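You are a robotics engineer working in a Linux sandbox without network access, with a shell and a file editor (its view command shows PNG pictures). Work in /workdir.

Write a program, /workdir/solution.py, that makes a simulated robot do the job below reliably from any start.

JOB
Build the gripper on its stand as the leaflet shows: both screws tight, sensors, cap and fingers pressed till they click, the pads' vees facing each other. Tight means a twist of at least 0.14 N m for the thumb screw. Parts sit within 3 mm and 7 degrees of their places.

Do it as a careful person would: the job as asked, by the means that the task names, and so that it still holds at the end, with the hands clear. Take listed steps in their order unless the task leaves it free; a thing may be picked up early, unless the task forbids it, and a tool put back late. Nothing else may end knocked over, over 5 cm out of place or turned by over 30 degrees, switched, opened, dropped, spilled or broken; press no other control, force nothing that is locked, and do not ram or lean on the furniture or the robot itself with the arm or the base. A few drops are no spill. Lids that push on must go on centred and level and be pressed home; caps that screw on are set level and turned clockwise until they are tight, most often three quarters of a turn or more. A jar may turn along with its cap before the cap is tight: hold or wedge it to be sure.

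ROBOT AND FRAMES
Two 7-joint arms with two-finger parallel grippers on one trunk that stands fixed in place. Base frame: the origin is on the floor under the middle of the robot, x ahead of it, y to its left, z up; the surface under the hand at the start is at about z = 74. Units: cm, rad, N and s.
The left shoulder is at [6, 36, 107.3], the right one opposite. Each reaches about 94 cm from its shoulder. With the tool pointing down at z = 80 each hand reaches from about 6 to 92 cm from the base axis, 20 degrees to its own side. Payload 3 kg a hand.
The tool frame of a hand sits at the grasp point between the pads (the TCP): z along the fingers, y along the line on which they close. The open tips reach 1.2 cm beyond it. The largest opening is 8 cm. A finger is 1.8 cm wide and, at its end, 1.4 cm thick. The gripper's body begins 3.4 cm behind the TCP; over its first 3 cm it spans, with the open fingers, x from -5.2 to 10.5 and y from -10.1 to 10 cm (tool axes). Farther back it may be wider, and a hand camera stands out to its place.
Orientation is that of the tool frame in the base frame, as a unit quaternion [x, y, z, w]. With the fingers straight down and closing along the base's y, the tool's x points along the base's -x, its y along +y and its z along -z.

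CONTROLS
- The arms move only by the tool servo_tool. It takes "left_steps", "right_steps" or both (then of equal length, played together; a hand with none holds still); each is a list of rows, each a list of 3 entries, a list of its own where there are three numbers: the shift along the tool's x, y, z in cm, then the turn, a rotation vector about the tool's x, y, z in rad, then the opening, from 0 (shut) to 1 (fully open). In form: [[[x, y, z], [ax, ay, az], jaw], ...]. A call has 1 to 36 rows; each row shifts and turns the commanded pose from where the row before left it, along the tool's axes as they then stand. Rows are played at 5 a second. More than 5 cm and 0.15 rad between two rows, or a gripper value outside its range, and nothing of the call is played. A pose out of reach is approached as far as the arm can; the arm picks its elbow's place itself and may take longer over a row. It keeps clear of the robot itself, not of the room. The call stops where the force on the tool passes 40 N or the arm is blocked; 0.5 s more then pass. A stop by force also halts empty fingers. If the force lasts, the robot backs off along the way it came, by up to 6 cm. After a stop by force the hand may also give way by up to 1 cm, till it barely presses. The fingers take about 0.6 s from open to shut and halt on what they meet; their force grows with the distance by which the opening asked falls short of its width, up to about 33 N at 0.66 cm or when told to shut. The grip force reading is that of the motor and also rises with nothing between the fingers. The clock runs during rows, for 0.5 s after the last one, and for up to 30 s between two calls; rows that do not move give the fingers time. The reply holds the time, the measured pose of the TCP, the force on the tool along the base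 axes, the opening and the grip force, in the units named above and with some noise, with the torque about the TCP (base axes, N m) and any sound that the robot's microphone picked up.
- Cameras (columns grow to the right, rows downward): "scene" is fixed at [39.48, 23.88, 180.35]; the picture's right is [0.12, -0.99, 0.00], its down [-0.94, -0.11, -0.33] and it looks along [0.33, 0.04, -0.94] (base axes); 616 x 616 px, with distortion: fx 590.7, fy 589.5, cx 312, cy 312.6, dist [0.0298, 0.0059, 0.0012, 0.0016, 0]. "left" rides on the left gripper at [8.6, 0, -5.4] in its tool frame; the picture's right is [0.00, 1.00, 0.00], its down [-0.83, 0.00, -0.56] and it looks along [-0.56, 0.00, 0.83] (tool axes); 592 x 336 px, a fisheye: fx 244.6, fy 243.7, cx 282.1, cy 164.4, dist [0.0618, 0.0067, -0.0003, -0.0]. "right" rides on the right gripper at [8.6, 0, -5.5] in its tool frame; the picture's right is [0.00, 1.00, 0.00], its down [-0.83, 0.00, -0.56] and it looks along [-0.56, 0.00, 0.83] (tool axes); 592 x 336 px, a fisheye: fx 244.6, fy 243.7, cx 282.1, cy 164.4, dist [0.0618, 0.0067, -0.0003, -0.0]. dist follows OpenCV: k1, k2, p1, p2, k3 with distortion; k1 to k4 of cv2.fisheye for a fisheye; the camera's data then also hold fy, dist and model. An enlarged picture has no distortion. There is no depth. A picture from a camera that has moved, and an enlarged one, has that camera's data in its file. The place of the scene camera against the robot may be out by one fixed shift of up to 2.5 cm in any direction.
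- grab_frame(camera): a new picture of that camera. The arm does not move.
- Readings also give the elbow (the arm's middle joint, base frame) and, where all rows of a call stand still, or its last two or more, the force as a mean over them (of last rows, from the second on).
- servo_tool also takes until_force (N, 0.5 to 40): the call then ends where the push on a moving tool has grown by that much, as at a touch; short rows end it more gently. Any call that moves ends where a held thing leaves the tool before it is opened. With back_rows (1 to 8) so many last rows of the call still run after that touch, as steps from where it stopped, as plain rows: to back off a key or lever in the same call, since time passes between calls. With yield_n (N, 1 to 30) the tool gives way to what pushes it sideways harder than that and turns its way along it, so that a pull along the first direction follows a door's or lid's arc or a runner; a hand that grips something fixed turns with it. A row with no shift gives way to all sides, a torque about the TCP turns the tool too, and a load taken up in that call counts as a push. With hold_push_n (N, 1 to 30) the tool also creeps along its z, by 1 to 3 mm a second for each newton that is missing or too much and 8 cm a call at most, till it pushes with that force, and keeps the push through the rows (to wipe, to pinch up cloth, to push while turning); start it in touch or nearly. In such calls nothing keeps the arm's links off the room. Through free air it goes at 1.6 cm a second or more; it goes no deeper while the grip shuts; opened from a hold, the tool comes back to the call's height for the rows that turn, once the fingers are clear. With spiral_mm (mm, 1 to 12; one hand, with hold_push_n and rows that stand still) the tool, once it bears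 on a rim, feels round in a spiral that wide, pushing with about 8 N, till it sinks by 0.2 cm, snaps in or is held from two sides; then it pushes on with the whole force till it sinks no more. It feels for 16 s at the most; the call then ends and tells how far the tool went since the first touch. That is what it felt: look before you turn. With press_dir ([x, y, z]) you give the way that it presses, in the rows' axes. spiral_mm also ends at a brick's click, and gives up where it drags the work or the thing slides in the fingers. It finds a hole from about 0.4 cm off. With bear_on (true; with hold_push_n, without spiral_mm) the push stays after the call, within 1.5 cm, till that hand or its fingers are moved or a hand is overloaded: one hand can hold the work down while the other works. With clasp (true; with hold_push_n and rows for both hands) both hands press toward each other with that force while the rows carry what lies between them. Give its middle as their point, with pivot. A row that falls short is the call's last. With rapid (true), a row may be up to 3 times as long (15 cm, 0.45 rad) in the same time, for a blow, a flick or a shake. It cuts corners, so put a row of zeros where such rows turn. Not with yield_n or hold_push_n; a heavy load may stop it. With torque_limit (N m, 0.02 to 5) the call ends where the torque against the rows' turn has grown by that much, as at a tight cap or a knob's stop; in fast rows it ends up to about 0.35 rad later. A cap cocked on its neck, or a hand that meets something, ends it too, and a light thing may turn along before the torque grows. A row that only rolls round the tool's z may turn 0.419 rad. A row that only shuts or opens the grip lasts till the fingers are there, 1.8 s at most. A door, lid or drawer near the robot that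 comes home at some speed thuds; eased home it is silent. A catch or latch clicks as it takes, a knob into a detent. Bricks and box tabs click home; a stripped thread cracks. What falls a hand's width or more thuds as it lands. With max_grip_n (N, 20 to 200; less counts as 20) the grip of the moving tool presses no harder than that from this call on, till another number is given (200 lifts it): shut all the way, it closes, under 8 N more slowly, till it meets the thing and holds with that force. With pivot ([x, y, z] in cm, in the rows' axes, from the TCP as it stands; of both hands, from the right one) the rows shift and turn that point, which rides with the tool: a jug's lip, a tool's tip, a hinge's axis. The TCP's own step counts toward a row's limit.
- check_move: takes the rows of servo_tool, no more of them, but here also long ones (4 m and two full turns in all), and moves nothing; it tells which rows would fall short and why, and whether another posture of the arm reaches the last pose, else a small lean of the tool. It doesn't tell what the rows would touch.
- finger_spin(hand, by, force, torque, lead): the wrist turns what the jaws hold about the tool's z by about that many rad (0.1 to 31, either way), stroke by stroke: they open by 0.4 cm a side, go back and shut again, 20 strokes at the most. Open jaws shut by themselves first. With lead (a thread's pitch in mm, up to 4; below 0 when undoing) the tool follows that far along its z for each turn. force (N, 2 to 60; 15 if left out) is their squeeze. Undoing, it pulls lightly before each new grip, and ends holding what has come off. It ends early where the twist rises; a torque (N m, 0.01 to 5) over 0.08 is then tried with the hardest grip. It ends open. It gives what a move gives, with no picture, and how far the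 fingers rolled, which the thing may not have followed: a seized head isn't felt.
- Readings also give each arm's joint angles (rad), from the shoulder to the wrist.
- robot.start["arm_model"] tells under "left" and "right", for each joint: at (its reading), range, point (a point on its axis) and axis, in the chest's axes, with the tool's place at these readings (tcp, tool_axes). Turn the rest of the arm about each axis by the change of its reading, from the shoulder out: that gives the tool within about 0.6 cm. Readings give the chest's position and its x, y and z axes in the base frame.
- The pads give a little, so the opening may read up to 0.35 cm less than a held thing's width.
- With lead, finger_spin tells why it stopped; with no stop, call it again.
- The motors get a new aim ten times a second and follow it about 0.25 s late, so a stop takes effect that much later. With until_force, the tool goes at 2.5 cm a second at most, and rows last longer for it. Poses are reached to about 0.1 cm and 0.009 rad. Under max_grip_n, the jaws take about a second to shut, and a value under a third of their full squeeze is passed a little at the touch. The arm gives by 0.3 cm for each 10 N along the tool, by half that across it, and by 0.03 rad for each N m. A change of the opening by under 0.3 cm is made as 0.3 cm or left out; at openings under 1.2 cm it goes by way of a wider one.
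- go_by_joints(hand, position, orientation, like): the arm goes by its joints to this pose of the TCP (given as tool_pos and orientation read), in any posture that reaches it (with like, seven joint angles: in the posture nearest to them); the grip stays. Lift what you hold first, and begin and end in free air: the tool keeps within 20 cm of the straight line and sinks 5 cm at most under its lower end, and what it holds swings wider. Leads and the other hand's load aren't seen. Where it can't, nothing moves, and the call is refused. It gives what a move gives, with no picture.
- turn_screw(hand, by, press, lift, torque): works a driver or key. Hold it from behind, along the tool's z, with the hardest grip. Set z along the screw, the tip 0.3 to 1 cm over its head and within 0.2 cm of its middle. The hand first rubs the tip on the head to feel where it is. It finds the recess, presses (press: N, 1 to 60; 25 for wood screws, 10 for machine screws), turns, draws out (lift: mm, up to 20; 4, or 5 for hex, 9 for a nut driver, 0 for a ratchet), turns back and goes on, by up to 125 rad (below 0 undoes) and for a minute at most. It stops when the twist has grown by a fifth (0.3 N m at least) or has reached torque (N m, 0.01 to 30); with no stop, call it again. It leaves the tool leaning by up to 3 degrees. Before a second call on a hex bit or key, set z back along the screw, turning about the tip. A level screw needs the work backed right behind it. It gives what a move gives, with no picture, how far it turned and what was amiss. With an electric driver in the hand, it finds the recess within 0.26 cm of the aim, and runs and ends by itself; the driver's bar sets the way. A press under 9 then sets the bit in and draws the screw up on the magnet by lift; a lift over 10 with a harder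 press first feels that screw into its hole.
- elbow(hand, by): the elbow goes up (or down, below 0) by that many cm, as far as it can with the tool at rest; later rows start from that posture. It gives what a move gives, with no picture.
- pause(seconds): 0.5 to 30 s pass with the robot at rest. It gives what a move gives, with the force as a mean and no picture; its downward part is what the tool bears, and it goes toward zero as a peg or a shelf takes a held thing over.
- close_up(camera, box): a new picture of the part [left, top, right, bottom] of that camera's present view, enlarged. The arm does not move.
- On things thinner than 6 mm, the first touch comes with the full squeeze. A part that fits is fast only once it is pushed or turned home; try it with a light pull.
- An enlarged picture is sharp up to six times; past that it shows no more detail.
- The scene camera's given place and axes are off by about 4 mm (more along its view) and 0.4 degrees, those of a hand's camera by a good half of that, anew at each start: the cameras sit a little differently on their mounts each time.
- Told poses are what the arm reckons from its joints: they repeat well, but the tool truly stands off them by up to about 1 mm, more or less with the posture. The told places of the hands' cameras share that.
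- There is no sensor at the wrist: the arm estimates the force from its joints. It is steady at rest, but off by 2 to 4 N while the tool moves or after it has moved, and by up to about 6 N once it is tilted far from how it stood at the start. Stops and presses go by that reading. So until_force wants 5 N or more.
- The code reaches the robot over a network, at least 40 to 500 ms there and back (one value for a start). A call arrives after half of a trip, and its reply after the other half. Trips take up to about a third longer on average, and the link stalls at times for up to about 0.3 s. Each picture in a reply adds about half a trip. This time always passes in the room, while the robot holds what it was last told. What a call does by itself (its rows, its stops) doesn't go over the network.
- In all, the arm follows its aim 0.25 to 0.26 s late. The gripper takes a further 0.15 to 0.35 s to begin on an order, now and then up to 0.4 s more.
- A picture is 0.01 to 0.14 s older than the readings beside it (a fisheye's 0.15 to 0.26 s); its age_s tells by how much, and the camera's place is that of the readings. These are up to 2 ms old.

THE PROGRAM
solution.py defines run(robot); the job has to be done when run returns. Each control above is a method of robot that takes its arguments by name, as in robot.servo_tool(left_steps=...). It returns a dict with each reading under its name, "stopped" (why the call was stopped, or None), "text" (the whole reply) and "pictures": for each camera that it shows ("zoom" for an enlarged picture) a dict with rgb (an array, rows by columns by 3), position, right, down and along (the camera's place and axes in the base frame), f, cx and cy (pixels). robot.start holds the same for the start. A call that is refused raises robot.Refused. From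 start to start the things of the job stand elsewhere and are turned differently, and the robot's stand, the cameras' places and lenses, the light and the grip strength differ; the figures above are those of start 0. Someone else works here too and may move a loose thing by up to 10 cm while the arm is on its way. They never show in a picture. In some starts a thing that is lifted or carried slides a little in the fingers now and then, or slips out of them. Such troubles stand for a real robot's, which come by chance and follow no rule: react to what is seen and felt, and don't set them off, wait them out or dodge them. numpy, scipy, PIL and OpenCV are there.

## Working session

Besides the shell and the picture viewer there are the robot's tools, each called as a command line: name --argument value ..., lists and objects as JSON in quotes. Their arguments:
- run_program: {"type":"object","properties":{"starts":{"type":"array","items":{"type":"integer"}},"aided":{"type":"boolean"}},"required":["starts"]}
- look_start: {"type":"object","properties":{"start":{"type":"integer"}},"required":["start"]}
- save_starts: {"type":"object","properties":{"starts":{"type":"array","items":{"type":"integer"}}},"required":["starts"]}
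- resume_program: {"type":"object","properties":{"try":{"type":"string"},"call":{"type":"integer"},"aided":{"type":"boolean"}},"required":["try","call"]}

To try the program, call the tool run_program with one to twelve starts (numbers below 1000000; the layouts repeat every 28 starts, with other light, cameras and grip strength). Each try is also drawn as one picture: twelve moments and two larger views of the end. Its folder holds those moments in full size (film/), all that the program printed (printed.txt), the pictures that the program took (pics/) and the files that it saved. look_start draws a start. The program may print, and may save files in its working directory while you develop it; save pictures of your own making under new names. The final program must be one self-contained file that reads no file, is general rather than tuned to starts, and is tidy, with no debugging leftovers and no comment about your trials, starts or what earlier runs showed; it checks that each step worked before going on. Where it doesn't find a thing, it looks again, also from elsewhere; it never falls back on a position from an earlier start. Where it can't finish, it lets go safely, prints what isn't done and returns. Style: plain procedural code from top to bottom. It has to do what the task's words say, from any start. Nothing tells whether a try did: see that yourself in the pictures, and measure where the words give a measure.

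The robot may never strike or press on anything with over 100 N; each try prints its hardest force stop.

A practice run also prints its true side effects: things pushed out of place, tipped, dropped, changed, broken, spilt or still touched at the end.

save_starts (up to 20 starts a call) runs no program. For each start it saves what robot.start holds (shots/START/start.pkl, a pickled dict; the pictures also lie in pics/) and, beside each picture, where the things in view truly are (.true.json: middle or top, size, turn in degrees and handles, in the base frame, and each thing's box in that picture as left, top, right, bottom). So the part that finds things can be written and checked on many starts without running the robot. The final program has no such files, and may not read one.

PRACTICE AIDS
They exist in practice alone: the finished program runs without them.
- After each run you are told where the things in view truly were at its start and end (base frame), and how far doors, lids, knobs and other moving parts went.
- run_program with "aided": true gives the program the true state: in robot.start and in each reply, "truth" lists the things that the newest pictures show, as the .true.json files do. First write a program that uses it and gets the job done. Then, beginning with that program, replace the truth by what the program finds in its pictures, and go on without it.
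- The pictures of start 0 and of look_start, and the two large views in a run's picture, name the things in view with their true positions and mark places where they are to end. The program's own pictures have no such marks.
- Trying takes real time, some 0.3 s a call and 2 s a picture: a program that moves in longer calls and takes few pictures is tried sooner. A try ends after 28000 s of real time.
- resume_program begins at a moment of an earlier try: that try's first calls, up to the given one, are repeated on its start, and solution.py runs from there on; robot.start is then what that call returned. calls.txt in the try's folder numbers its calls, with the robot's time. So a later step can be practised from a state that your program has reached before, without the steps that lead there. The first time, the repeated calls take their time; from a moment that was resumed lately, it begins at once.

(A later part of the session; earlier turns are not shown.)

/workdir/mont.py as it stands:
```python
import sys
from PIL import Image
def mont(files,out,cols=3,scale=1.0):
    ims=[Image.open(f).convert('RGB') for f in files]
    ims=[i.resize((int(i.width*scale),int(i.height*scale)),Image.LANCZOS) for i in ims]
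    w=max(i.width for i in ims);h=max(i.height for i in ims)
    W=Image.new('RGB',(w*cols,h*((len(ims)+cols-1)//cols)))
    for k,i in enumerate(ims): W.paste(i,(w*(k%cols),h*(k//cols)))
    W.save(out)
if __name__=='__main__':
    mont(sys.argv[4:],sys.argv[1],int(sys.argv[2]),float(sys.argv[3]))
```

View /workdir/pics/m0.png

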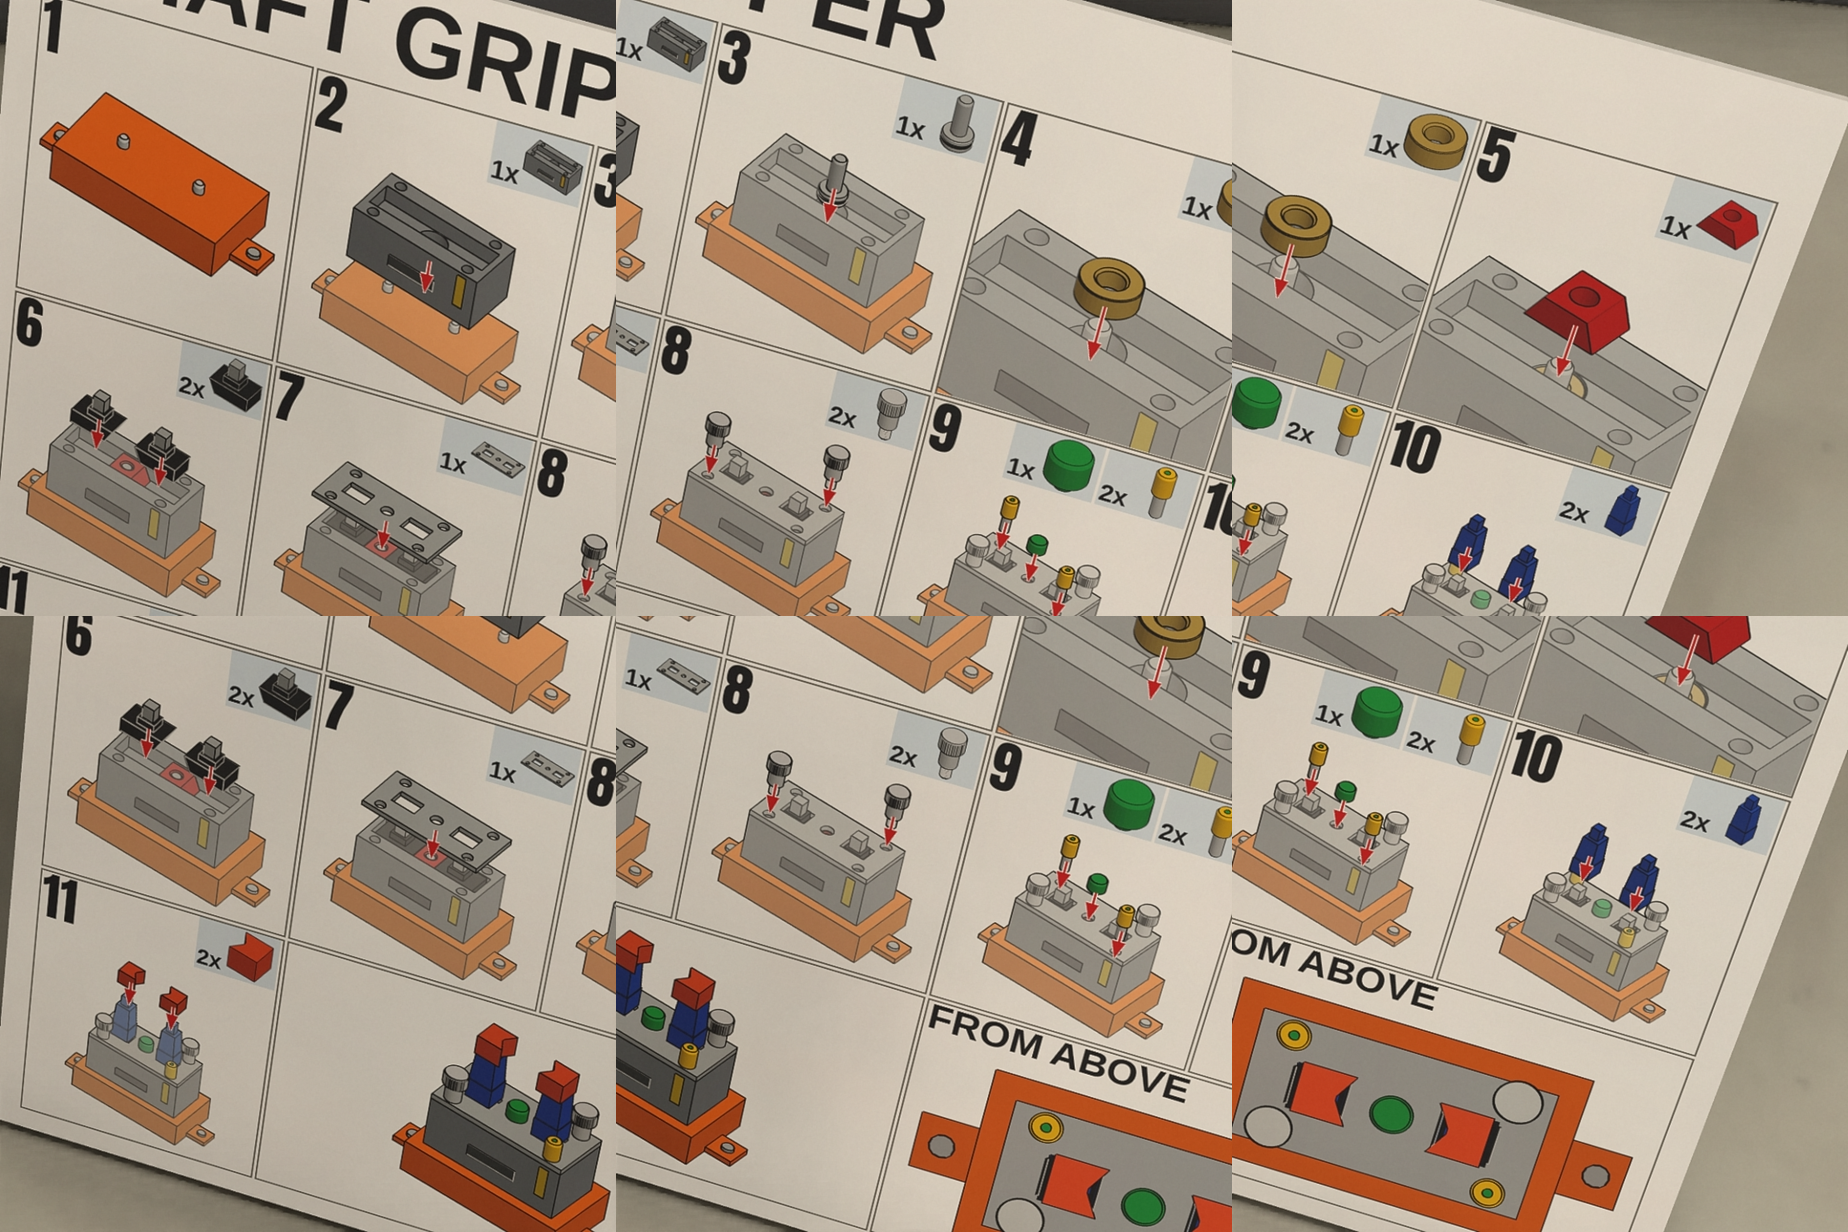

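View /workdir/pics/m1.png

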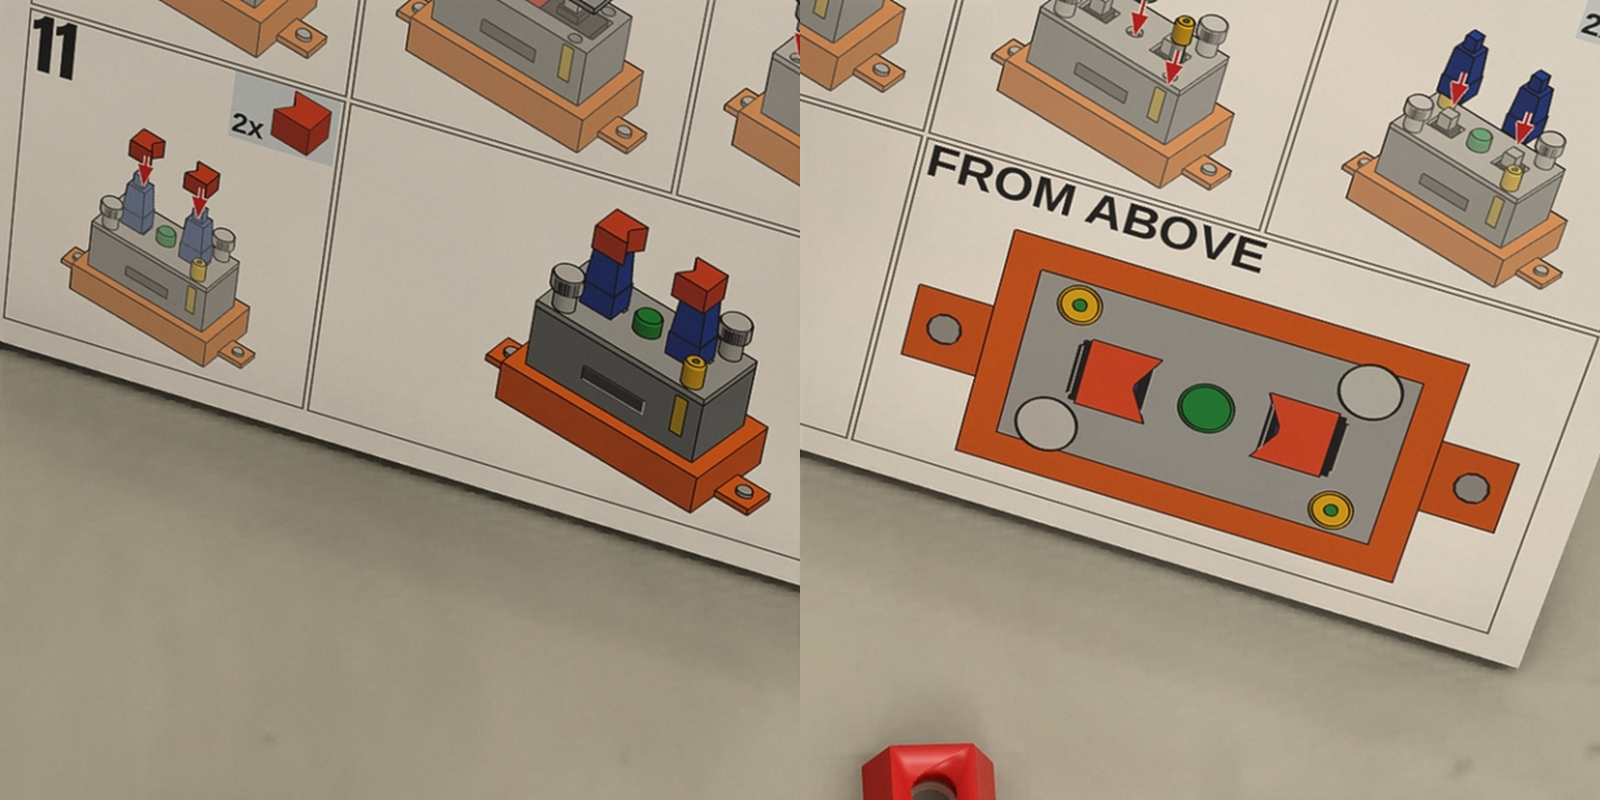

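View /workdir/runs/004_start0/film.png

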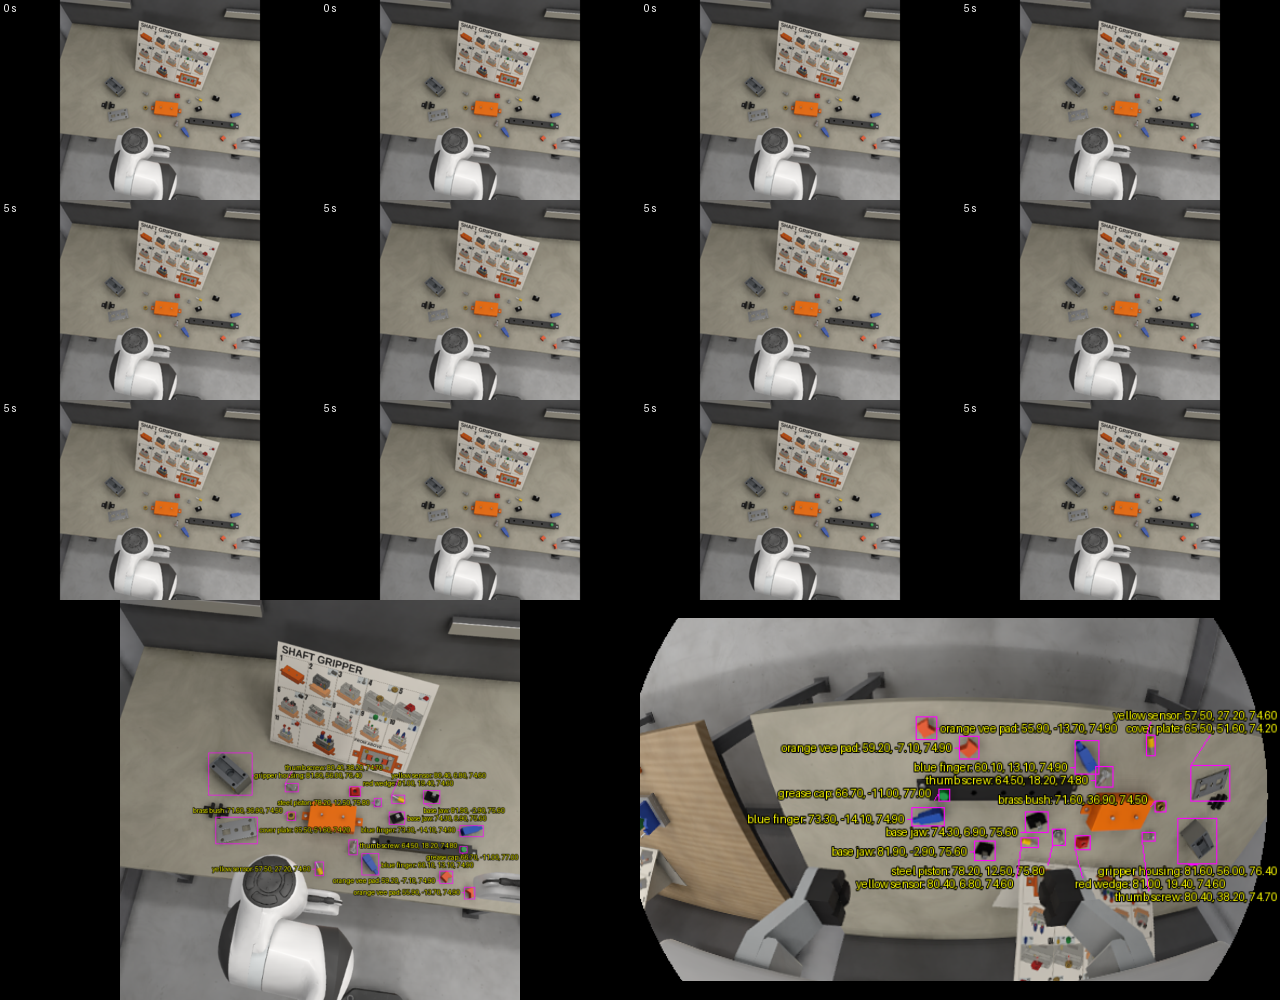

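```bash
cd /workdir; cat > /tmp/a.py <<'EOF'
import json,glob
for s in range(40):
    th={}
    for f in glob.glob(f'shots/{s}/pics/*.true.json'):
        for t in json.load(open(f))['things']:
            th[(t['name'],tuple(t['centre']))]=t
    print(s,len(th),'; '.join(f"{t['name'].split()[-1][:4]} {t['centre'][0]:.0f},{t['centre'][1]:.0f}"+(f" z{t['centre'][2]}" if 'hous' in t['name'] else '')+(f" t{t['tilt']}" if t['tilt'] else '') for k,t in sorted(th.items())))
EOF
python3 /tmp/a.py
```

```text
0 16 jaw 74,7; jaw 82,-3; fing 60,13 t94; fing 73,-14 t94; bush 72,37; plat 66,52; cap 67,-11; hous 82,56 z76.4; pad 56,-14; pad 59,-7; wedg 81,19; pist 78,12; scre 64,18 t81; scre 80,38 t81; sens 58,27 t90; sens 80,7 t90
1 16 jaw 63,15; jaw 64,7; fing 70,18 t94; fing 80,-5 t94; bush 61,22; plat 82,50; cap 72,-21; hous 80,35 z76.4; pad 62,-3; pad 65,-8; wedg 88,24; pist 71,44; scre 69,25 t81; scre 80,28 t81; sens 62,-24 t90; sens 79,-16 t90
2 16 jaw 63,-4; jaw 86,1; fing 65,16 t94; fing 66,6 t94; bush 85,26; plat 65,49; cap 72,-21; hous 74,35 z76.4; pad 61,-15; pad 78,-15; wedg 89,42; pist 65,23; scre 83,-20 t81; scre 87,5 t81; sens 60,-24 t90; sens 66,-27 t90
3 16 jaw 74,-27; jaw 74,-5; fing 81,18 t94; fing 87,-23 t94; bush 74,25; plat 71,46 t11; cap 67,-26; hous 58,19 z76.4; pad 57,-29; pad 64,2; wedg 67,28; pist 68,24; scre 62,-24 t81; scre 81,-7 t81; sens 60,8 t90; sens 68,-34 t90
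4 16 jaw 57,-14; jaw 80,11; fing 58,-7 t94; fing 76,-4 t94; bush 66,58; plat 78,54; cap 67,-16; hous 60,40 z76.4; pad 72,5; pad 80,4; wedg 63,13; pist 55,18; scre 62,-21 t81; scre 68,-25 t81; sens 65,31 t90; sens 81,-18 t90
5 16 jaw 73,2; jaw 84,-6; fing 62,19 t94; fing 82,26 t94; bush 57,19; plat 79,47; cap 67,-21; hous 71,35 z76.4; pad 60,-19; pad 83,6; wedg 58,36; pist 77,9; scre 54,-13 t81; scre 83,13 t81; sens 58,6 t90; sens 73,-30 t90
6 16 jaw 68,21; jaw 78,-5; fing 61,-24 t94; fing 67,14 t94; bush 60,2; plat 61,42; cap 67,-31; hous 85,37 z76.4; pad 81,8; pad 81,-10; wedg 56,6; pist 65,-2; scre 70,-13 t81; scre 80,-27 t81; sens 72,-22 t90; sens 78,-16 t90
7 16 jaw 60,13; jaw 74,-1; fing 64,28 t94; fing 77,30 t94; bush 60,44; plat 78,47; cap 67,-16; hous 56,25 z76.4; pad 60,6; pad 79,23; wedg 65,21; pist 64,40; scre 54,-11 t81; scre 74,32 t81; sens 58,-2 t90; sens 76,-12 t90
8 16 jaw 56,-20; jaw 62,9; fing 57,-31 t94; fing 74,-22 t94; bush 65,41; plat 83,41; cap 67,-26; hous 80,24 z76.4; pad 62,4; pad 81,-22; wedg 61,24; pist 56,15; scre 66,-36 t81; scre 76,-28 t81; sens 73,-10 t90; sens 82,8 t90
9 16 jaw 58,-7; jaw 76,-22; fing 58,2 t94; fing 74,1 t94; bush 59,36; plat 78,48; cap 67,-21; hous 75,34 z76.4; pad 64,19; pad 78,22; wedg 64,11; pist 66,28; scre 82,-4 t81; scre 83,8 t81; sens 72,-9 t90; sens 77,-16 t90
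10 16 jaw 67,4; jaw 79,-15; fing 63,-21 t94; fing 64,-34 t94; bush 85,26; plat 87,41; cap 72,-31; hous 72,25 z76.4; pad 65,-7; pad 66,-2; wedg 68,15; pist 73,14; scre 61,-6 t81; scre 84,-32 t81; sens 62,9 t90; sens 81,-22 t90
11 16 jaw 59,14; jaw 76,-6; fing 61,-4 t94; fing 72,-12 t94; bush 63,36; plat 82,42; cap 67,-31; hous 72,22 z76.4; pad 61,-34; pad 77,-22; wedg 63,23; pist 75,31; scre 59,3 t81; scre 78,-35 t81; sens 60,-11 t90; sens 70,-28 t90
12 16 jaw 61,6; jaw 84,1; fing 79,-41 t94; fing 82,-27 t94; bush 80,31; plat 80,42; cap 67,-31; hous 80,18 z76.4; pad 83,-16; pad 84,-11; wedg 64,32; pist 59,16; scre 54,-16 t81; scre 56,8 t81; sens 62,-2 t90; sens 77,-15 t90
13 16 jaw 73,-26; jaw 76,-39; fing 63,-8 t94; fing 80,-17 t94; bush 61,5; plat 71,27; cap 67,-41; hous 82,29 z76.4; pad 58,-23; pad 80,-33; wedg 77,13; pist 82,-9; scre 56,-1 t81; scre 56,-36 t81; sens 58,-13 t90; sens 73,-47 t90
14 16 jaw 56,5; jaw 79,5; fing 63,24 t94; fing 76,-12 t94; bush 73,38; plat 72,52; cap 67,-16; hous 62,35 z76.4; pad 60,-22; pad 62,4; wedg 89,44; pist 62,13; scre 78,-3 t81; scre 81,-21 t81; sens 59,-7 t90; sens 61,-12 t90
15 16 jaw 79,-7; jaw 82,18; fing 57,21 t94; fing 61,13 t94; bush 62,29; plat 63,52; cap 67,-16; hous 68,38 z76.4; pad 58,-0; pad 58,-12; wedg 64,24; pist 82,33; scre 64,19 t81; scre 68,11 t81; sens 65,-24 t90; sens 79,-16 t90
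16 16 jaw 60,-6; jaw 84,3; fing 63,-20 t94; fing 82,-36 t94; bush 66,-3; plat 68,35; cap 72,-36; hous 74,20 z76.4; pad 64,-29; pad 81,-17; wedg 59,27; pist 68,19; scre 61,-23 t81; scre 85,-14 t81; sens 63,-43 t90; sens 78,-9 t101
17 16 jaw 66,6; jaw 86,-23; fing 70,15 t94; fing 78,-14 t94; bush 70,22; plat 65,44; cap 72,-21; hous 82,31 z76.4; pad 64,14; pad 83,1; wedg 68,28; pist 61,18; scre 82,-11 t81; scre 85,8 t81; sens 61,-21 t90; sens 62,-7 t90
18 16 jaw 56,-8; jaw 60,24; fing 66,14 t94; fing 76,-29 t94; bush 59,16; plat 70,44; cap 67,-26; hous 77,27 z76.4; pad 73,-13; pad 76,-19; wedg 78,38; pist 63,3; scre 57,-16 t81; scre 83,-10 t81; sens 60,-23 t90; sens 74,-6 t90
19 16 jaw 56,-15; jaw 81,22; fing 74,-16 t94; fing 81,15 t94; bush 66,44; plat 80,57; cap 67,-16; hous 73,36 z76.4; pad 77,-3; pad 84,6; wedg 73,46; pist 81,46; scre 54,-3 t81; scre 56,8 t81; sens 61,-1 t90; sens 74,7 t90
20 16 jaw 55,19; jaw 63,18; fing 62,23 t94; fing 80,18 t94; bush 73,3; plat 80,35; cap 67,-21; hous 69,32 z76.4; pad 56,11; pad 82,11; wedg 76,45; pist 62,35; scre 71,-23 t81; scre 72,-10 t81; sens 73,-4 t90; sens 82,-9 t90
21 16 jaw 61,17; jaw 74,-31; fing 64,11 t94; fing 74,15 t94; bush 58,37; plat 84,40; cap 67,-31; hous 73,24 z76.4; pad 63,-3; pad 74,-20; wedg 62,28; pist 57,24; scre 68,-37 t81; scre 79,-26 t81; sens 81,-4 t90; sens 88,-21 t90
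22 16 jaw 58,-0; jaw 82,-30; fing 80,-10 t94; fing 81,-21 t94; bush 58,-16; plat 60,31; cap 67,-41; hous 75,10 z76.4; pad 59,-36; pad 74,-28; wedg 65,21; pist 61,14; scre 53,1 t81; scre 73,-43 t81; sens 64,-0 t90; sens 71,-36 t90
23 16 jaw 58,-0; jaw 60,24; fing 60,-9 t94; fing 79,14 t94; bush 76,40; plat 76,53; cap 67,-21; hous 60,44 z76.4; pad 56,-22; pad 60,18; wedg 68,31; pist 65,20; scre 78,-10 t81; scre 82,4 t81; sens 74,-1 t90; sens 87,-10 t90
24 16 jaw 69,-22; jaw 75,-11; fing 58,16 t94; fing 80,35 t94; bush 62,35; plat 70,57 t12; cap 67,-11; hous 67,46 z76.4; pad 61,2; pad 63,22; wedg 82,27; pist 62,54; scre 62,29 t81; scre 83,30 t81; sens 56,24 t90; sens 57,-7 t90
25 16 jaw 80,9; jaw 81,-9; fing 57,-15 t94; fing 67,17 t94; bush 87,24; plat 76,41; cap 67,-31; hous 60,6 z76.4; pad 57,-31; pad 61,-11; wedg 63,38; pist 68,27; scre 54,-19 t81; scre 63,-24 t81; sens 58,-4 t90; sens 75,-6 t90
26 16 jaw 64,-6; jaw 89,18; fing 63,5 t94; fing 69,22 t94; bush 78,26; plat 86,46; cap 72,-21; hous 73,36 z76.4; pad 62,-20; pad 82,-17; wedg 86,28; pist 65,46; scre 70,10 t81; scre 86,-3 t81; sens 61,19 t90; sens 71,-26 t90
27 16 jaw 63,-12; jaw 85,-23; fing 60,-26 t94; fing 71,-34 t94; bush 66,4; plat 78,26; cap 67,-41; hous 79,10 z76.4; pad 57,-37; pad 79,-21; wedg 71,38; pist 68,11; scre 76,-43 t81; scre 78,-8 t81; sens 59,2 t90; sens 81,-3 t90
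28 16 jaw 74,7; jaw 82,-3; fing 60,13 t94; fing 73,-14 t94; bush 72,37; plat 66,52; cap 67,-11; hous 82,56 z76.4; pad 56,-14; pad 59,-7; wedg 81,19; pist 78,12; scre 64,18 t81; scre 80,38 t81; sens 58,27 t90; sens 80,7 t90
29 16 jaw 63,15; jaw 64,7; fing 70,18 t94; fing 80,-5 t94; bush 61,22; plat 82,50; cap 72,-21; hous 80,35 z76.4; pad 62,-3; pad 65,-8; wedg 88,24; pist 71,44; scre 69,25 t81; scre 80,28 t81; sens 62,-24 t90; sens 79,-16 t90
30 16 jaw 63,-4; jaw 86,1; fing 65,16 t94; fing 66,6 t94; bush 85,26; plat 65,49; cap 72,-21; hous 74,35 z76.4; pad 61,-15; pad 78,-15; wedg 89,42; pist 65,23; scre 83,-20 t81; scre 87,5 t81; sens 60,-24 t90; sens 66,-27 t90
31 16 jaw 74,-27; jaw 74,-5; fing 81,18 t94; fing 87,-23 t94; bush 74,25; plat 71,46 t11; cap 67,-26; hous 58,19 z76.4; pad 57,-29; pad 64,2; wedg 67,28; pist 68,24; scre 62,-24 t81; scre 81,-7 t81; sens 60,8 t90; sens 68,-34 t90
32 16 jaw 57,-14; jaw 80,11; fing 58,-7 t94; fing 76,-4 t94; bush 66,58; plat 78,54; cap 67,-16; hous 60,40 z76.4; pad 72,5; pad 80,4; wedg 63,13; pist 55,18; scre 62,-21 t81; scre 68,-25 t81; sens 65,31 t90; sens 81,-18 t90
33 16 jaw 73,2; jaw 84,-6; fing 62,19 t94; fing 82,26 t94; bush 57,19; plat 79,47; cap 67,-21; hous 71,35 z76.4; pad 60,-19; pad 83,6; wedg 58,36; pist 77,9; scre 54,-13 t81; scre 83,13 t81; sens 58,6 t90; sens 73,-30 t90
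34 16 jaw 68,21; jaw 78,-5; fing 61,-24 t94; fing 67,14 t94; bush 60,2; plat 61,42; cap 67,-31; hous 85,37 z76.4; pad 81,8; pad 81,-10; wedg 56,6; pist 65,-2; scre 70,-13 t81; scre 80,-27 t81; sens 72,-22 t90; sens 78,-16 t90
35 16 jaw 60,13; jaw 74,-1; fing 64,28 t94; fing 77,30 t94; bush 60,44; plat 78,47; cap 67,-16; hous 56,25 z76.4; pad 60,6; pad 79,23; wedg 65,21; pist 64,40; scre 54,-11 t81; scre 74,32 t81; sens 58,-2 t90; sens 76,-12 t90
36 16 jaw 56,-20; jaw 62,9; fing 57,-31 t94; fing 74,-22 t94; bush 65,41; plat 83,41; cap 67,-26; hous 80,24 z76.4; pad 62,4; pad 81,-22; wedg 61,24; pist 56,15; scre 66,-36 t81; scre 76,-28 t81; sens 73,-10 t90; sens 82,8 t90
37 16 jaw 58,-7; jaw 76,-22; fing 58,2 t94; fing 74,1 t94; bush 59,36; plat 78,48; cap 67,-21; hous 75,34 z76.4; pad 64,19; pad 78,22; wedg 64,11; pist 66,28; scre 82,-4 t81; scre 83,8 t81; sens 72,-9 t90; sens 77,-16 t90
38 16 jaw 67,4; jaw 79,-15; fing 63,-21 t94; fing 64,-34 t94; bush 85,26; plat 87,41; cap 72,-31; hous 72,25 z76.4; pad 65,-7; pad 66,-2; wedg 68,15; pist 73,14; scre 61,-6 t81; scre 84,-32 t81; sens 62,9 t90; sens 81,-22 t90
39 16 jaw 59,14; jaw 76,-6; fing 61,-4 t94; fing 72,-12 t94; bush 63,36; plat 82,42; cap 67,-31; hous 72,22 z76.4; pad 61,-34; pad 77,-22; wedg 63,23; pist 75,31; scre 59,3 t81; scre 78,-35 t81; sens 60,-11 t90; sens 70,-28 t90
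```

```bash
cd /workdir; cat > solution.py <<'EOF'
import numpy as np, pickle, time
from scipy.spatial.transform import Rotation as Ro
S={}
def pose(h): return np.array(S[h+'_tool_pos']),Ro.from_quat(S[h+'_orientation']).as_matrix()
def upd(r):
    S.update({k:v for k,v in r.items() if k!='pictures'}); return r
def down(yaw):
    return Ro.from_euler('z',yaw,degrees=True).as_matrix()@np.diag([-1.,1,-1])
def rows(p0,R0,p1,R1,jaw,step=3,ang=0.14):
    rv=Ro.from_matrix(R0.T@R1).as_rotvec()
    n=int(max(1,np.ceil(np.linalg.norm(p1-p0)/step),np.ceil(np.linalg.norm(rv)/ang)))
    out=[];R=R0
    for i in range(n):
        out.append([(R.T@(p1-p0)/n).tolist(),(rv/n).tolist(),jaw]);R=R@Ro.from_rotvec(rv/n).as_matrix()
    return out
def move(robot,h,p,R,jaw=1.0,**k):
    p0,R0=pose(h)
    r=upd(robot.servo_tool(**{h+'_steps':rows(p0,R0,np.array(p,float),R,jaw)},**k))
    p1,R1=pose(h)
    print(h,'err',np.round(p1-p,2),np.round(Ro.from_matrix(R1@R.T).as_rotvec(),3),r['stopped'],r['t'],list(r.get('pictures',{})))
    return r
def run(robot):
    upd(robot.start)
    T=robot.start['truth']
    r=move(robot,'left',[40,45,105],down(0)); print(r['text']); print(r.keys())
    r=move(robot,'right',[40,-35,105],down(0))
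    r=robot.grab_frame(camera='scene'); print(r['text']); print(r.keys())
    for b in [[120,225,220,325],[120,295,220,395],[240,275,340,375],[280,290,380,390],[345,270,445,370],[405,270,505,370],[335,350,435,450],[465,335,565,435],[465,390,565,490]]:
        robot.close_up(camera='scene',box=b)
    r=robot.check_move(left_steps=[[[-60,0,0],[0,0,0],1]]); print(r)
    r=robot.check_move(left_steps=[[[-6,0,0],[0,0,0],1]]); print(r)
    # hands look at each other
    move(robot,'left',[55,22,105],down(0))
    Rr=down(90)@Ro.from_euler('y',35,degrees=True).as_matrix()
    move(robot,'right',[55,-12,100],Rr)
    robot.grab_frame(camera='right')
    robot.close_up(camera='right',box=[150,100,430,336])
    move(robot,'left',[55,22,105],down(90))
    robot.grab_frame(camera='right')
    robot.close_up(camera='right',box=[150,100,430,336])
EOF
```

```text
(no output)
```

run_program --starts '[0]' --aided true

```text
start 0: the program ran to its end; ended at 22 s after 21 calls; force stops 0; side effects: none; picture: runs/005_start0/film.png
truly, at the start (base frame, cm): gripper housing middle [81.6, 56.0, 76.4], turned -125.0 degrees; steel piston middle [78.2, 12.5, 75.8], turned 32.0 degrees; brass bush middle [71.6, 36.9, 74.5], turned -73.0 degrees; red wedge middle [81.0, 19.4, 74.6], turned 98.0 degrees; base jaw middle [74.3, 6.9, 75.6], turned -61.0 degrees; orange vee pad middle [59.2, -7.1, 74.9], turned 48.0 degrees; base jaw middle [81.9, -2.9, 75.6], turned 73.0 degrees; orange vee pad middle [55.9, -13.7, 74.9], turned -59.0 degrees; cover plate middle [65.5, 51.6, 74.2], turned -71.0 degrees; blue finger middle [60.1, 13.1, 74.9], turned -140.0 degrees; blue finger middle [73.3, -14.1, 74.9], turned -70.0 degrees; thumb screw middle [80.4, 38.2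, 74.7], turned 122.0 degrees; yellow sensor middle [57.5, 27.2, 74.6], turned 30.0 degrees; thumb screw middle [64.5, 18.2, 74.8], turned -64.0 degrees; yellow sensor middle [80.4, 6.8, 74.6], turned 68.0 degrees; grease cap middle [66.7, -11.0, 77.0], turned -90.0 degrees
truly, at the end (base frame, cm): gripper housing middle [81.6, 56.0, 76.4], turned -125.0 degrees; steel piston middle [78.2, 12.5, 75.8], turned 32.0 degrees; brass bush middle [71.6, 36.9, 74.5], turned -73.0 degrees; red wedge middle [81.0, 19.4, 74.6], turned 98.0 degrees; base jaw middle [74.3, 6.9, 75.6], turned -61.0 degrees; orange vee pad middle [59.2, -7.1, 74.9], turned 48.0 degrees; base jaw middle [81.9, -2.9, 75.6], turned 73.0 degrees; orange vee pad middle [55.9, -13.7, 74.9], turned -59.0 degrees; cover plate middle [65.5, 51.6, 74.2], turned -71.0 degrees; blue finger middle [60.1, 13.1, 74.9], turned -140.0 degrees; blue finger middle [73.3, -14.1, 74.9], turned -70.0 degrees; thumb screw middle [80.4, 38.2, 74.7], turned 122.0 degrees; yellow sensor middle [57.5, 27.2, 74.6], turned 30.0 degrees; thumb screw middle [64.5, 18.2, 74.8], turned -64.0 degrees; yellow sensor middle [80.4, 6.8, 74.6], turned 68.0 degrees; grease cap middle [66.7, -11.0, 77.0], turned -90.0 degrees
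'yaw': -90.0, 'tilt': 0, 'foot_top_z': [76.2, 77.8]}], 'pictures': {}}
{'stopped': None, 'text': 'every row is in reach', 'every row is in reach': '', 'truth': [{'name': 'gripper housing', 'centre': [81.6, 56.0, 76.4], 'size': [11.0, 5.6, 4.8], 'yaw': -125.0, 'tilt': 0, 'foot_top_z': [74.0, 78.8]}, {'name': 'steel piston', 'centre': [78.2, 12.5, 75.8], 'size': [2.0, 2.0, 3.6], 'yaw': 32.0, 'tilt': 0, 'foot_top_z': [74.0, 77.6]}, {'name': 'brass bush', 'centre': [71.6, 36.9, 74.5], 'size': [2.4, 2.4, 1.0], 'yaw': -73.0, 'tilt': 0, 'foot_top_z': [74.0, 75.0]}, {'name': 'red wedge', 'centre': [81.0, 19.4, 74.6], 'size': [3.2, 2.4, 1.3], 'yaw': 98.0, 'tilt': 0, 'foot_top_z': [74.0, 75.3]}, {'name': 'base jaw', 'centre': [74.3, 6.9, 75.6], 'size': [3.7, 2.5, 3.3], 'yaw': -61.0, 'tilt': 0, 'foot_top_z': [74.0, 77.3]}, {'name': 'orange vee pad', 'centre': [59.2, -7.1, 74.9], 'size': [2.0, 2.2, 1.8], 'yaw': 48.0, 'tilt': 0, 'foot_top_z': [74.0, 75.8]}, {'name': 'base jaw', 'centre': [81.9, -2.9, 75.6], 'size': [3.7, 2.5, 3.3], 'yaw': 73.0, 'tilt': 0, 'foot_top_z': [74.0, 77.3]}, {'name': 'orange vee pad', 'centre': [55.9, -13.7, 74.9], 'size': [2.0, 2.2, 1.8], 'yaw': -59.0, 'tilt': 0, 'foot_top_z': [74.0, 75.8]}, {'name': 'cover plate', 'centre': [65.5, 51.6, 74.2], 'size': [11.0, 5.6, 0.5], 'yaw': -71.0, 'tilt': 0, 'foot_top_z': [74.0, 74.5]}, {'name': 'blue finger', 'centre': [60.1, 13.1, 74.9], 'size': [2.0, 2.0, 5.9], 'yaw': -140.0, 'tilt': 94, 'foot_top_z': [73.7, 76.1]}, {'name': 'blue finger', 'centre': [73.3, -14.1, 74.9], 'size': [2.0, 2.0, 5.9], 'yaw': -70.0, 'tilt': 94, 'foot_top_z': [73.7, 76.1]}, {'name': 'thumb screw', 'centre': [80.4, 38.2, 74.7], 'size': [1.8, 1.8, 3.9], 'yaw': 122.0, 'tilt': 81, 'foot_top_z': [73.4, 76.1]}, {'name': 'yellow sensor', 'centre': [57.5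, 27.2, 74.6], 'size': [1.3, 1.3, 3.8], 'yaw': 30.0, 'tilt': 90, 'foot_top_z': [74.0, 75.3]}, {'name': 'thumb screw', 'centre': [64.5, 18.2, 74.8], 'size': [1.8, 1.8, 3.9], 'yaw': -64.0, 'tilt': 81, 'foot_top_z': [73.4, 76.1]}, {'name': 'yellow sensor', 'centre': [80.4, 6.8, 74.6], 'size': [1.3, 1.3, 3.8], 'yaw': 68.0, 'tilt': 90, 'foot_top_z': [74.0, 75.3]}, {'name': 'grease cap', 'centre': [66.7, -11.0, 77.0], 'size': [1.6, 1.6, 1.6], 'yaw': -90.0, 'tilt': 0, 'foot_top_z': [76.2, 77.8]}], 'pictures': {}}
left err [-0.03  0.14  0.08] [0. 0. 0.] None 13.3 []
right err [ 0.05 -0.07  0.04] [ 0.002  0.001 -0.006] None 16.5 []
left err [ 0.07 -0.07 -0.13] [-0.006  0.    -0.001] None 21.3 []
```

```bash
cd /workdir; d=$(ls -d runs/* | tail -1); cat $d/printed.txt | cut -c1-900; ls $d/pics/*.png; cat $d/calls.txt
```

```text
left err [-0.04  0.04  0.07] [-0.002 -0.002  0.   ] None 1.9 []
t: 1.9
left_tool_pos: [39.96, 45.04, 105.07]
left_orientation: [0.0, 1.0, -0.001, 0.001]
left_ft_force: [-1.3, -1.6, -0.8]
left_wrist_torque: [0.25, -0.41, -0.02]
left_gripper_width: 8.0
left_gripper_force: 0.0
left_joint angles: [-0.131, -0.602, -0.126, 2.698, -0.079, 1.042, -0.195]
left_elbow: [-5.19, 35.6, 138.01]
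right_tool_pos: [51.01, -10.73, 107.85]
right_orientation: [0.0, 1.0, -0.001, -0.001]
right_ft_force: [0.0, -0.4, 0.6]
right_wrist_torque: [0.04, -0.12, -0.02]
right_gripper_width: 8.0
right_gripper_force: 0.0
right_joint angles: [0.419, -0.096, 0.091, 2.162, 0.009, 1.079, 0.504]
right_elbow: [10.4, -33.2, 139.5]
left joints allow a turn about the tool's z of: [4.363, -3.316]
chest position: [0.01, 0.01, 107.3]
chest axes: [[1.0, 0.0, 0.0], [0.0, 1.0, 0.0], [0.0, 0.0, 1.0]]
dict_keys(['stopped', 'text', 't', 'left_tool_pos', 'left_orientation', 'left_ft_force', 'left_wrist_torque', 'left_gripper_width', 'left_gripper_force', 'left_joint angles', 'left_elbow', 'right_tool_pos', 'right_orientation', 'right_ft_force', 'right_wrist_torque', 'right_gripper_width', 'right_gripper_force', 'right_joint angles', 'right_elbow', "left joints allow a turn about the tool's z of", 'chest position', 'chest axes', 'truth', 'pictures'])
right err [ 0.03 -0.01  0.03] [0.002 0.    0.002] None 4.5 []
taken
dict_keys(['stopped', 'text', 'taken', 'truth', 'pictures'])
{'stopped': None, 'text': 'left hand would fall short: row 1 (row 1: the arm is stretched; short by 16.2 cm and 0.0 rad; no clear posture reaches the last pose from here)', 'left hand would fall short': 'row 1 (row 1: the arm is stretched; short by 16.2 cm and 0.0 rad; no clear posture reaches the last pose from here)', 'truth': [{'name': 'gripper housing', 'centre': [81.6, 56.0, 76.4], 'size': [11.0, 5.6, 4.8], 'yaw': -125.0, 'tilt': 0, 'foot_top_z': [74.0, 78.8]}, {'name': 'steel piston', 'centre': [78.2, 12.5, 75.8], 'size': [2.0, 2.0, 3.6], 'yaw': 32.0, 'tilt': 0, 'foot_top_z': [74.0, 77.6]}, {'name': 'brass bush', 'centre': [71.6, 36.9, 74.5], 'size': [2.4, 2.4, 1.0], 'yaw': -73.0, 'tilt': 0, 'foot_top_z': [74.0, 75.0]}, {'name':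 'red wedge', 'centre': [81.0, 19.4, 74.6], 'size': [3.2, 2.4, 1.3], 'yaw': 98.0, 'tilt': 0, 'foot_top_z': [74.0, 75.3]}, {'name': 'base jaw', 'centre': [74
{'stopped': None, 'text': 'every row is in reach', 'every row is in reach': '', 'truth': [{'name': 'gripper housing', 'centre': [81.6, 56.0, 76.4], 'size': [11.0, 5.6, 4.8], 'yaw': -125.0, 'tilt': 0, 'foot_top_z': [74.0, 78.8]}, {'name': 'steel piston', 'centre': [78.2, 12.5, 75.8], 'size': [2.0, 2.0, 3.6], 'yaw': 32.0, 'tilt': 0, 'foot_top_z': [74.0, 77.6]}, {'name': 'brass bush', 'centre': [71.6, 36.9, 74.5], 'size': [2.4, 2.4, 1.0], 'yaw': -73.0, 'tilt': 0, 'foot_top_z': [74.0, 75.0]}, {'name': 'red wedge', 'centre': [81.0, 19.4, 74.6], 'size': [3.2, 2.4, 1.3], 'yaw': 98.0, 'tilt': 0, 'foot_top_z': [74.0, 75.3]}, {'name': 'base jaw', 'centre': [74.3, 6.9, 75.6], 'size': [3.7, 2.5, 3.3], 'yaw': -61.0, 'tilt': 0, 'foot_top_z': [74.0, 77.3]}, {'name': 'orange vee pad', 'centre': [59.2, -7.1, 74.9], 'size': [2.0, 2.2, 1.8], 'yaw': 48.0, 'tilt': 0, 'foot_top_z': [74.0, 75.8]}, {'name': 'ba
left err [-0.03  0.14  0.08] [0. 0. 0.] None 13.3 []
right err [ 0.05 -0.07  0.04] [ 0.002  0.001 -0.006] None 16.5 []
left err [ 0.07 -0.07 -0.13] [-0.006  0.    -0.001] None 21.3 []
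runs/005_start0/pics/000_left.png
runs/005_start0/pics/000_right.png
runs/005_start0/pics/000_scene.png
runs/005_start0/pics/003_scene.png
runs/005_start0/pics/004_zoom.png
runs/005_start0/pics/005_zoom.png
runs/005_start0/pics/006_zoom.png
runs/005_start0/pics/007_zoom.png
runs/005_start0/pics/008_zoom.png
runs/005_start0/pics/009_zoom.png
runs/005_start0/pics/010_zoom.png
runs/005_start0/pics/011_zoom.png
runs/005_start0/pics/012_zoom.png
runs/005_start0/pics/018_right.png
runs/005_start0/pics/019_zoom.png
runs/005_start0/pics/022_right.png
runs/005_start0/pics/023_zoom.png
1 1.9 s servo_tool
2 4.5 s servo_tool
3 4.8 s grab_frame
4 5.2 s close_up
5 5.7 s close_up
6 6.1 s close_up
7 6.6 s close_up
8 7.0 s close_up
9 7.5 s close_up
10 7.9 s close_up
11 8.5 s close_up
12 8.9 s close_up
13 9.4 s check_move
14 9.7 s check_move
15 13.3 s servo_tool
16 16.5 s servo_tool
17 16.8 s grab_frame
18 17.2 s close_up
19 21.3 s servo_tool
20 21.6 s grab_frame
21 22.1 s close_up
```

```bash
cd /workdir; d=runs/005_start0/pics; python3 mont.py pics/m0.png 3 1 $d/00[4-9]_zoom.png; python3 mont.py pics/m1.png 3 1 $d/01[0-2]_zoom.png $d/018_right.png $d/019_zoom.png $d/023_zoom.png
```

```text
(no output)
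```

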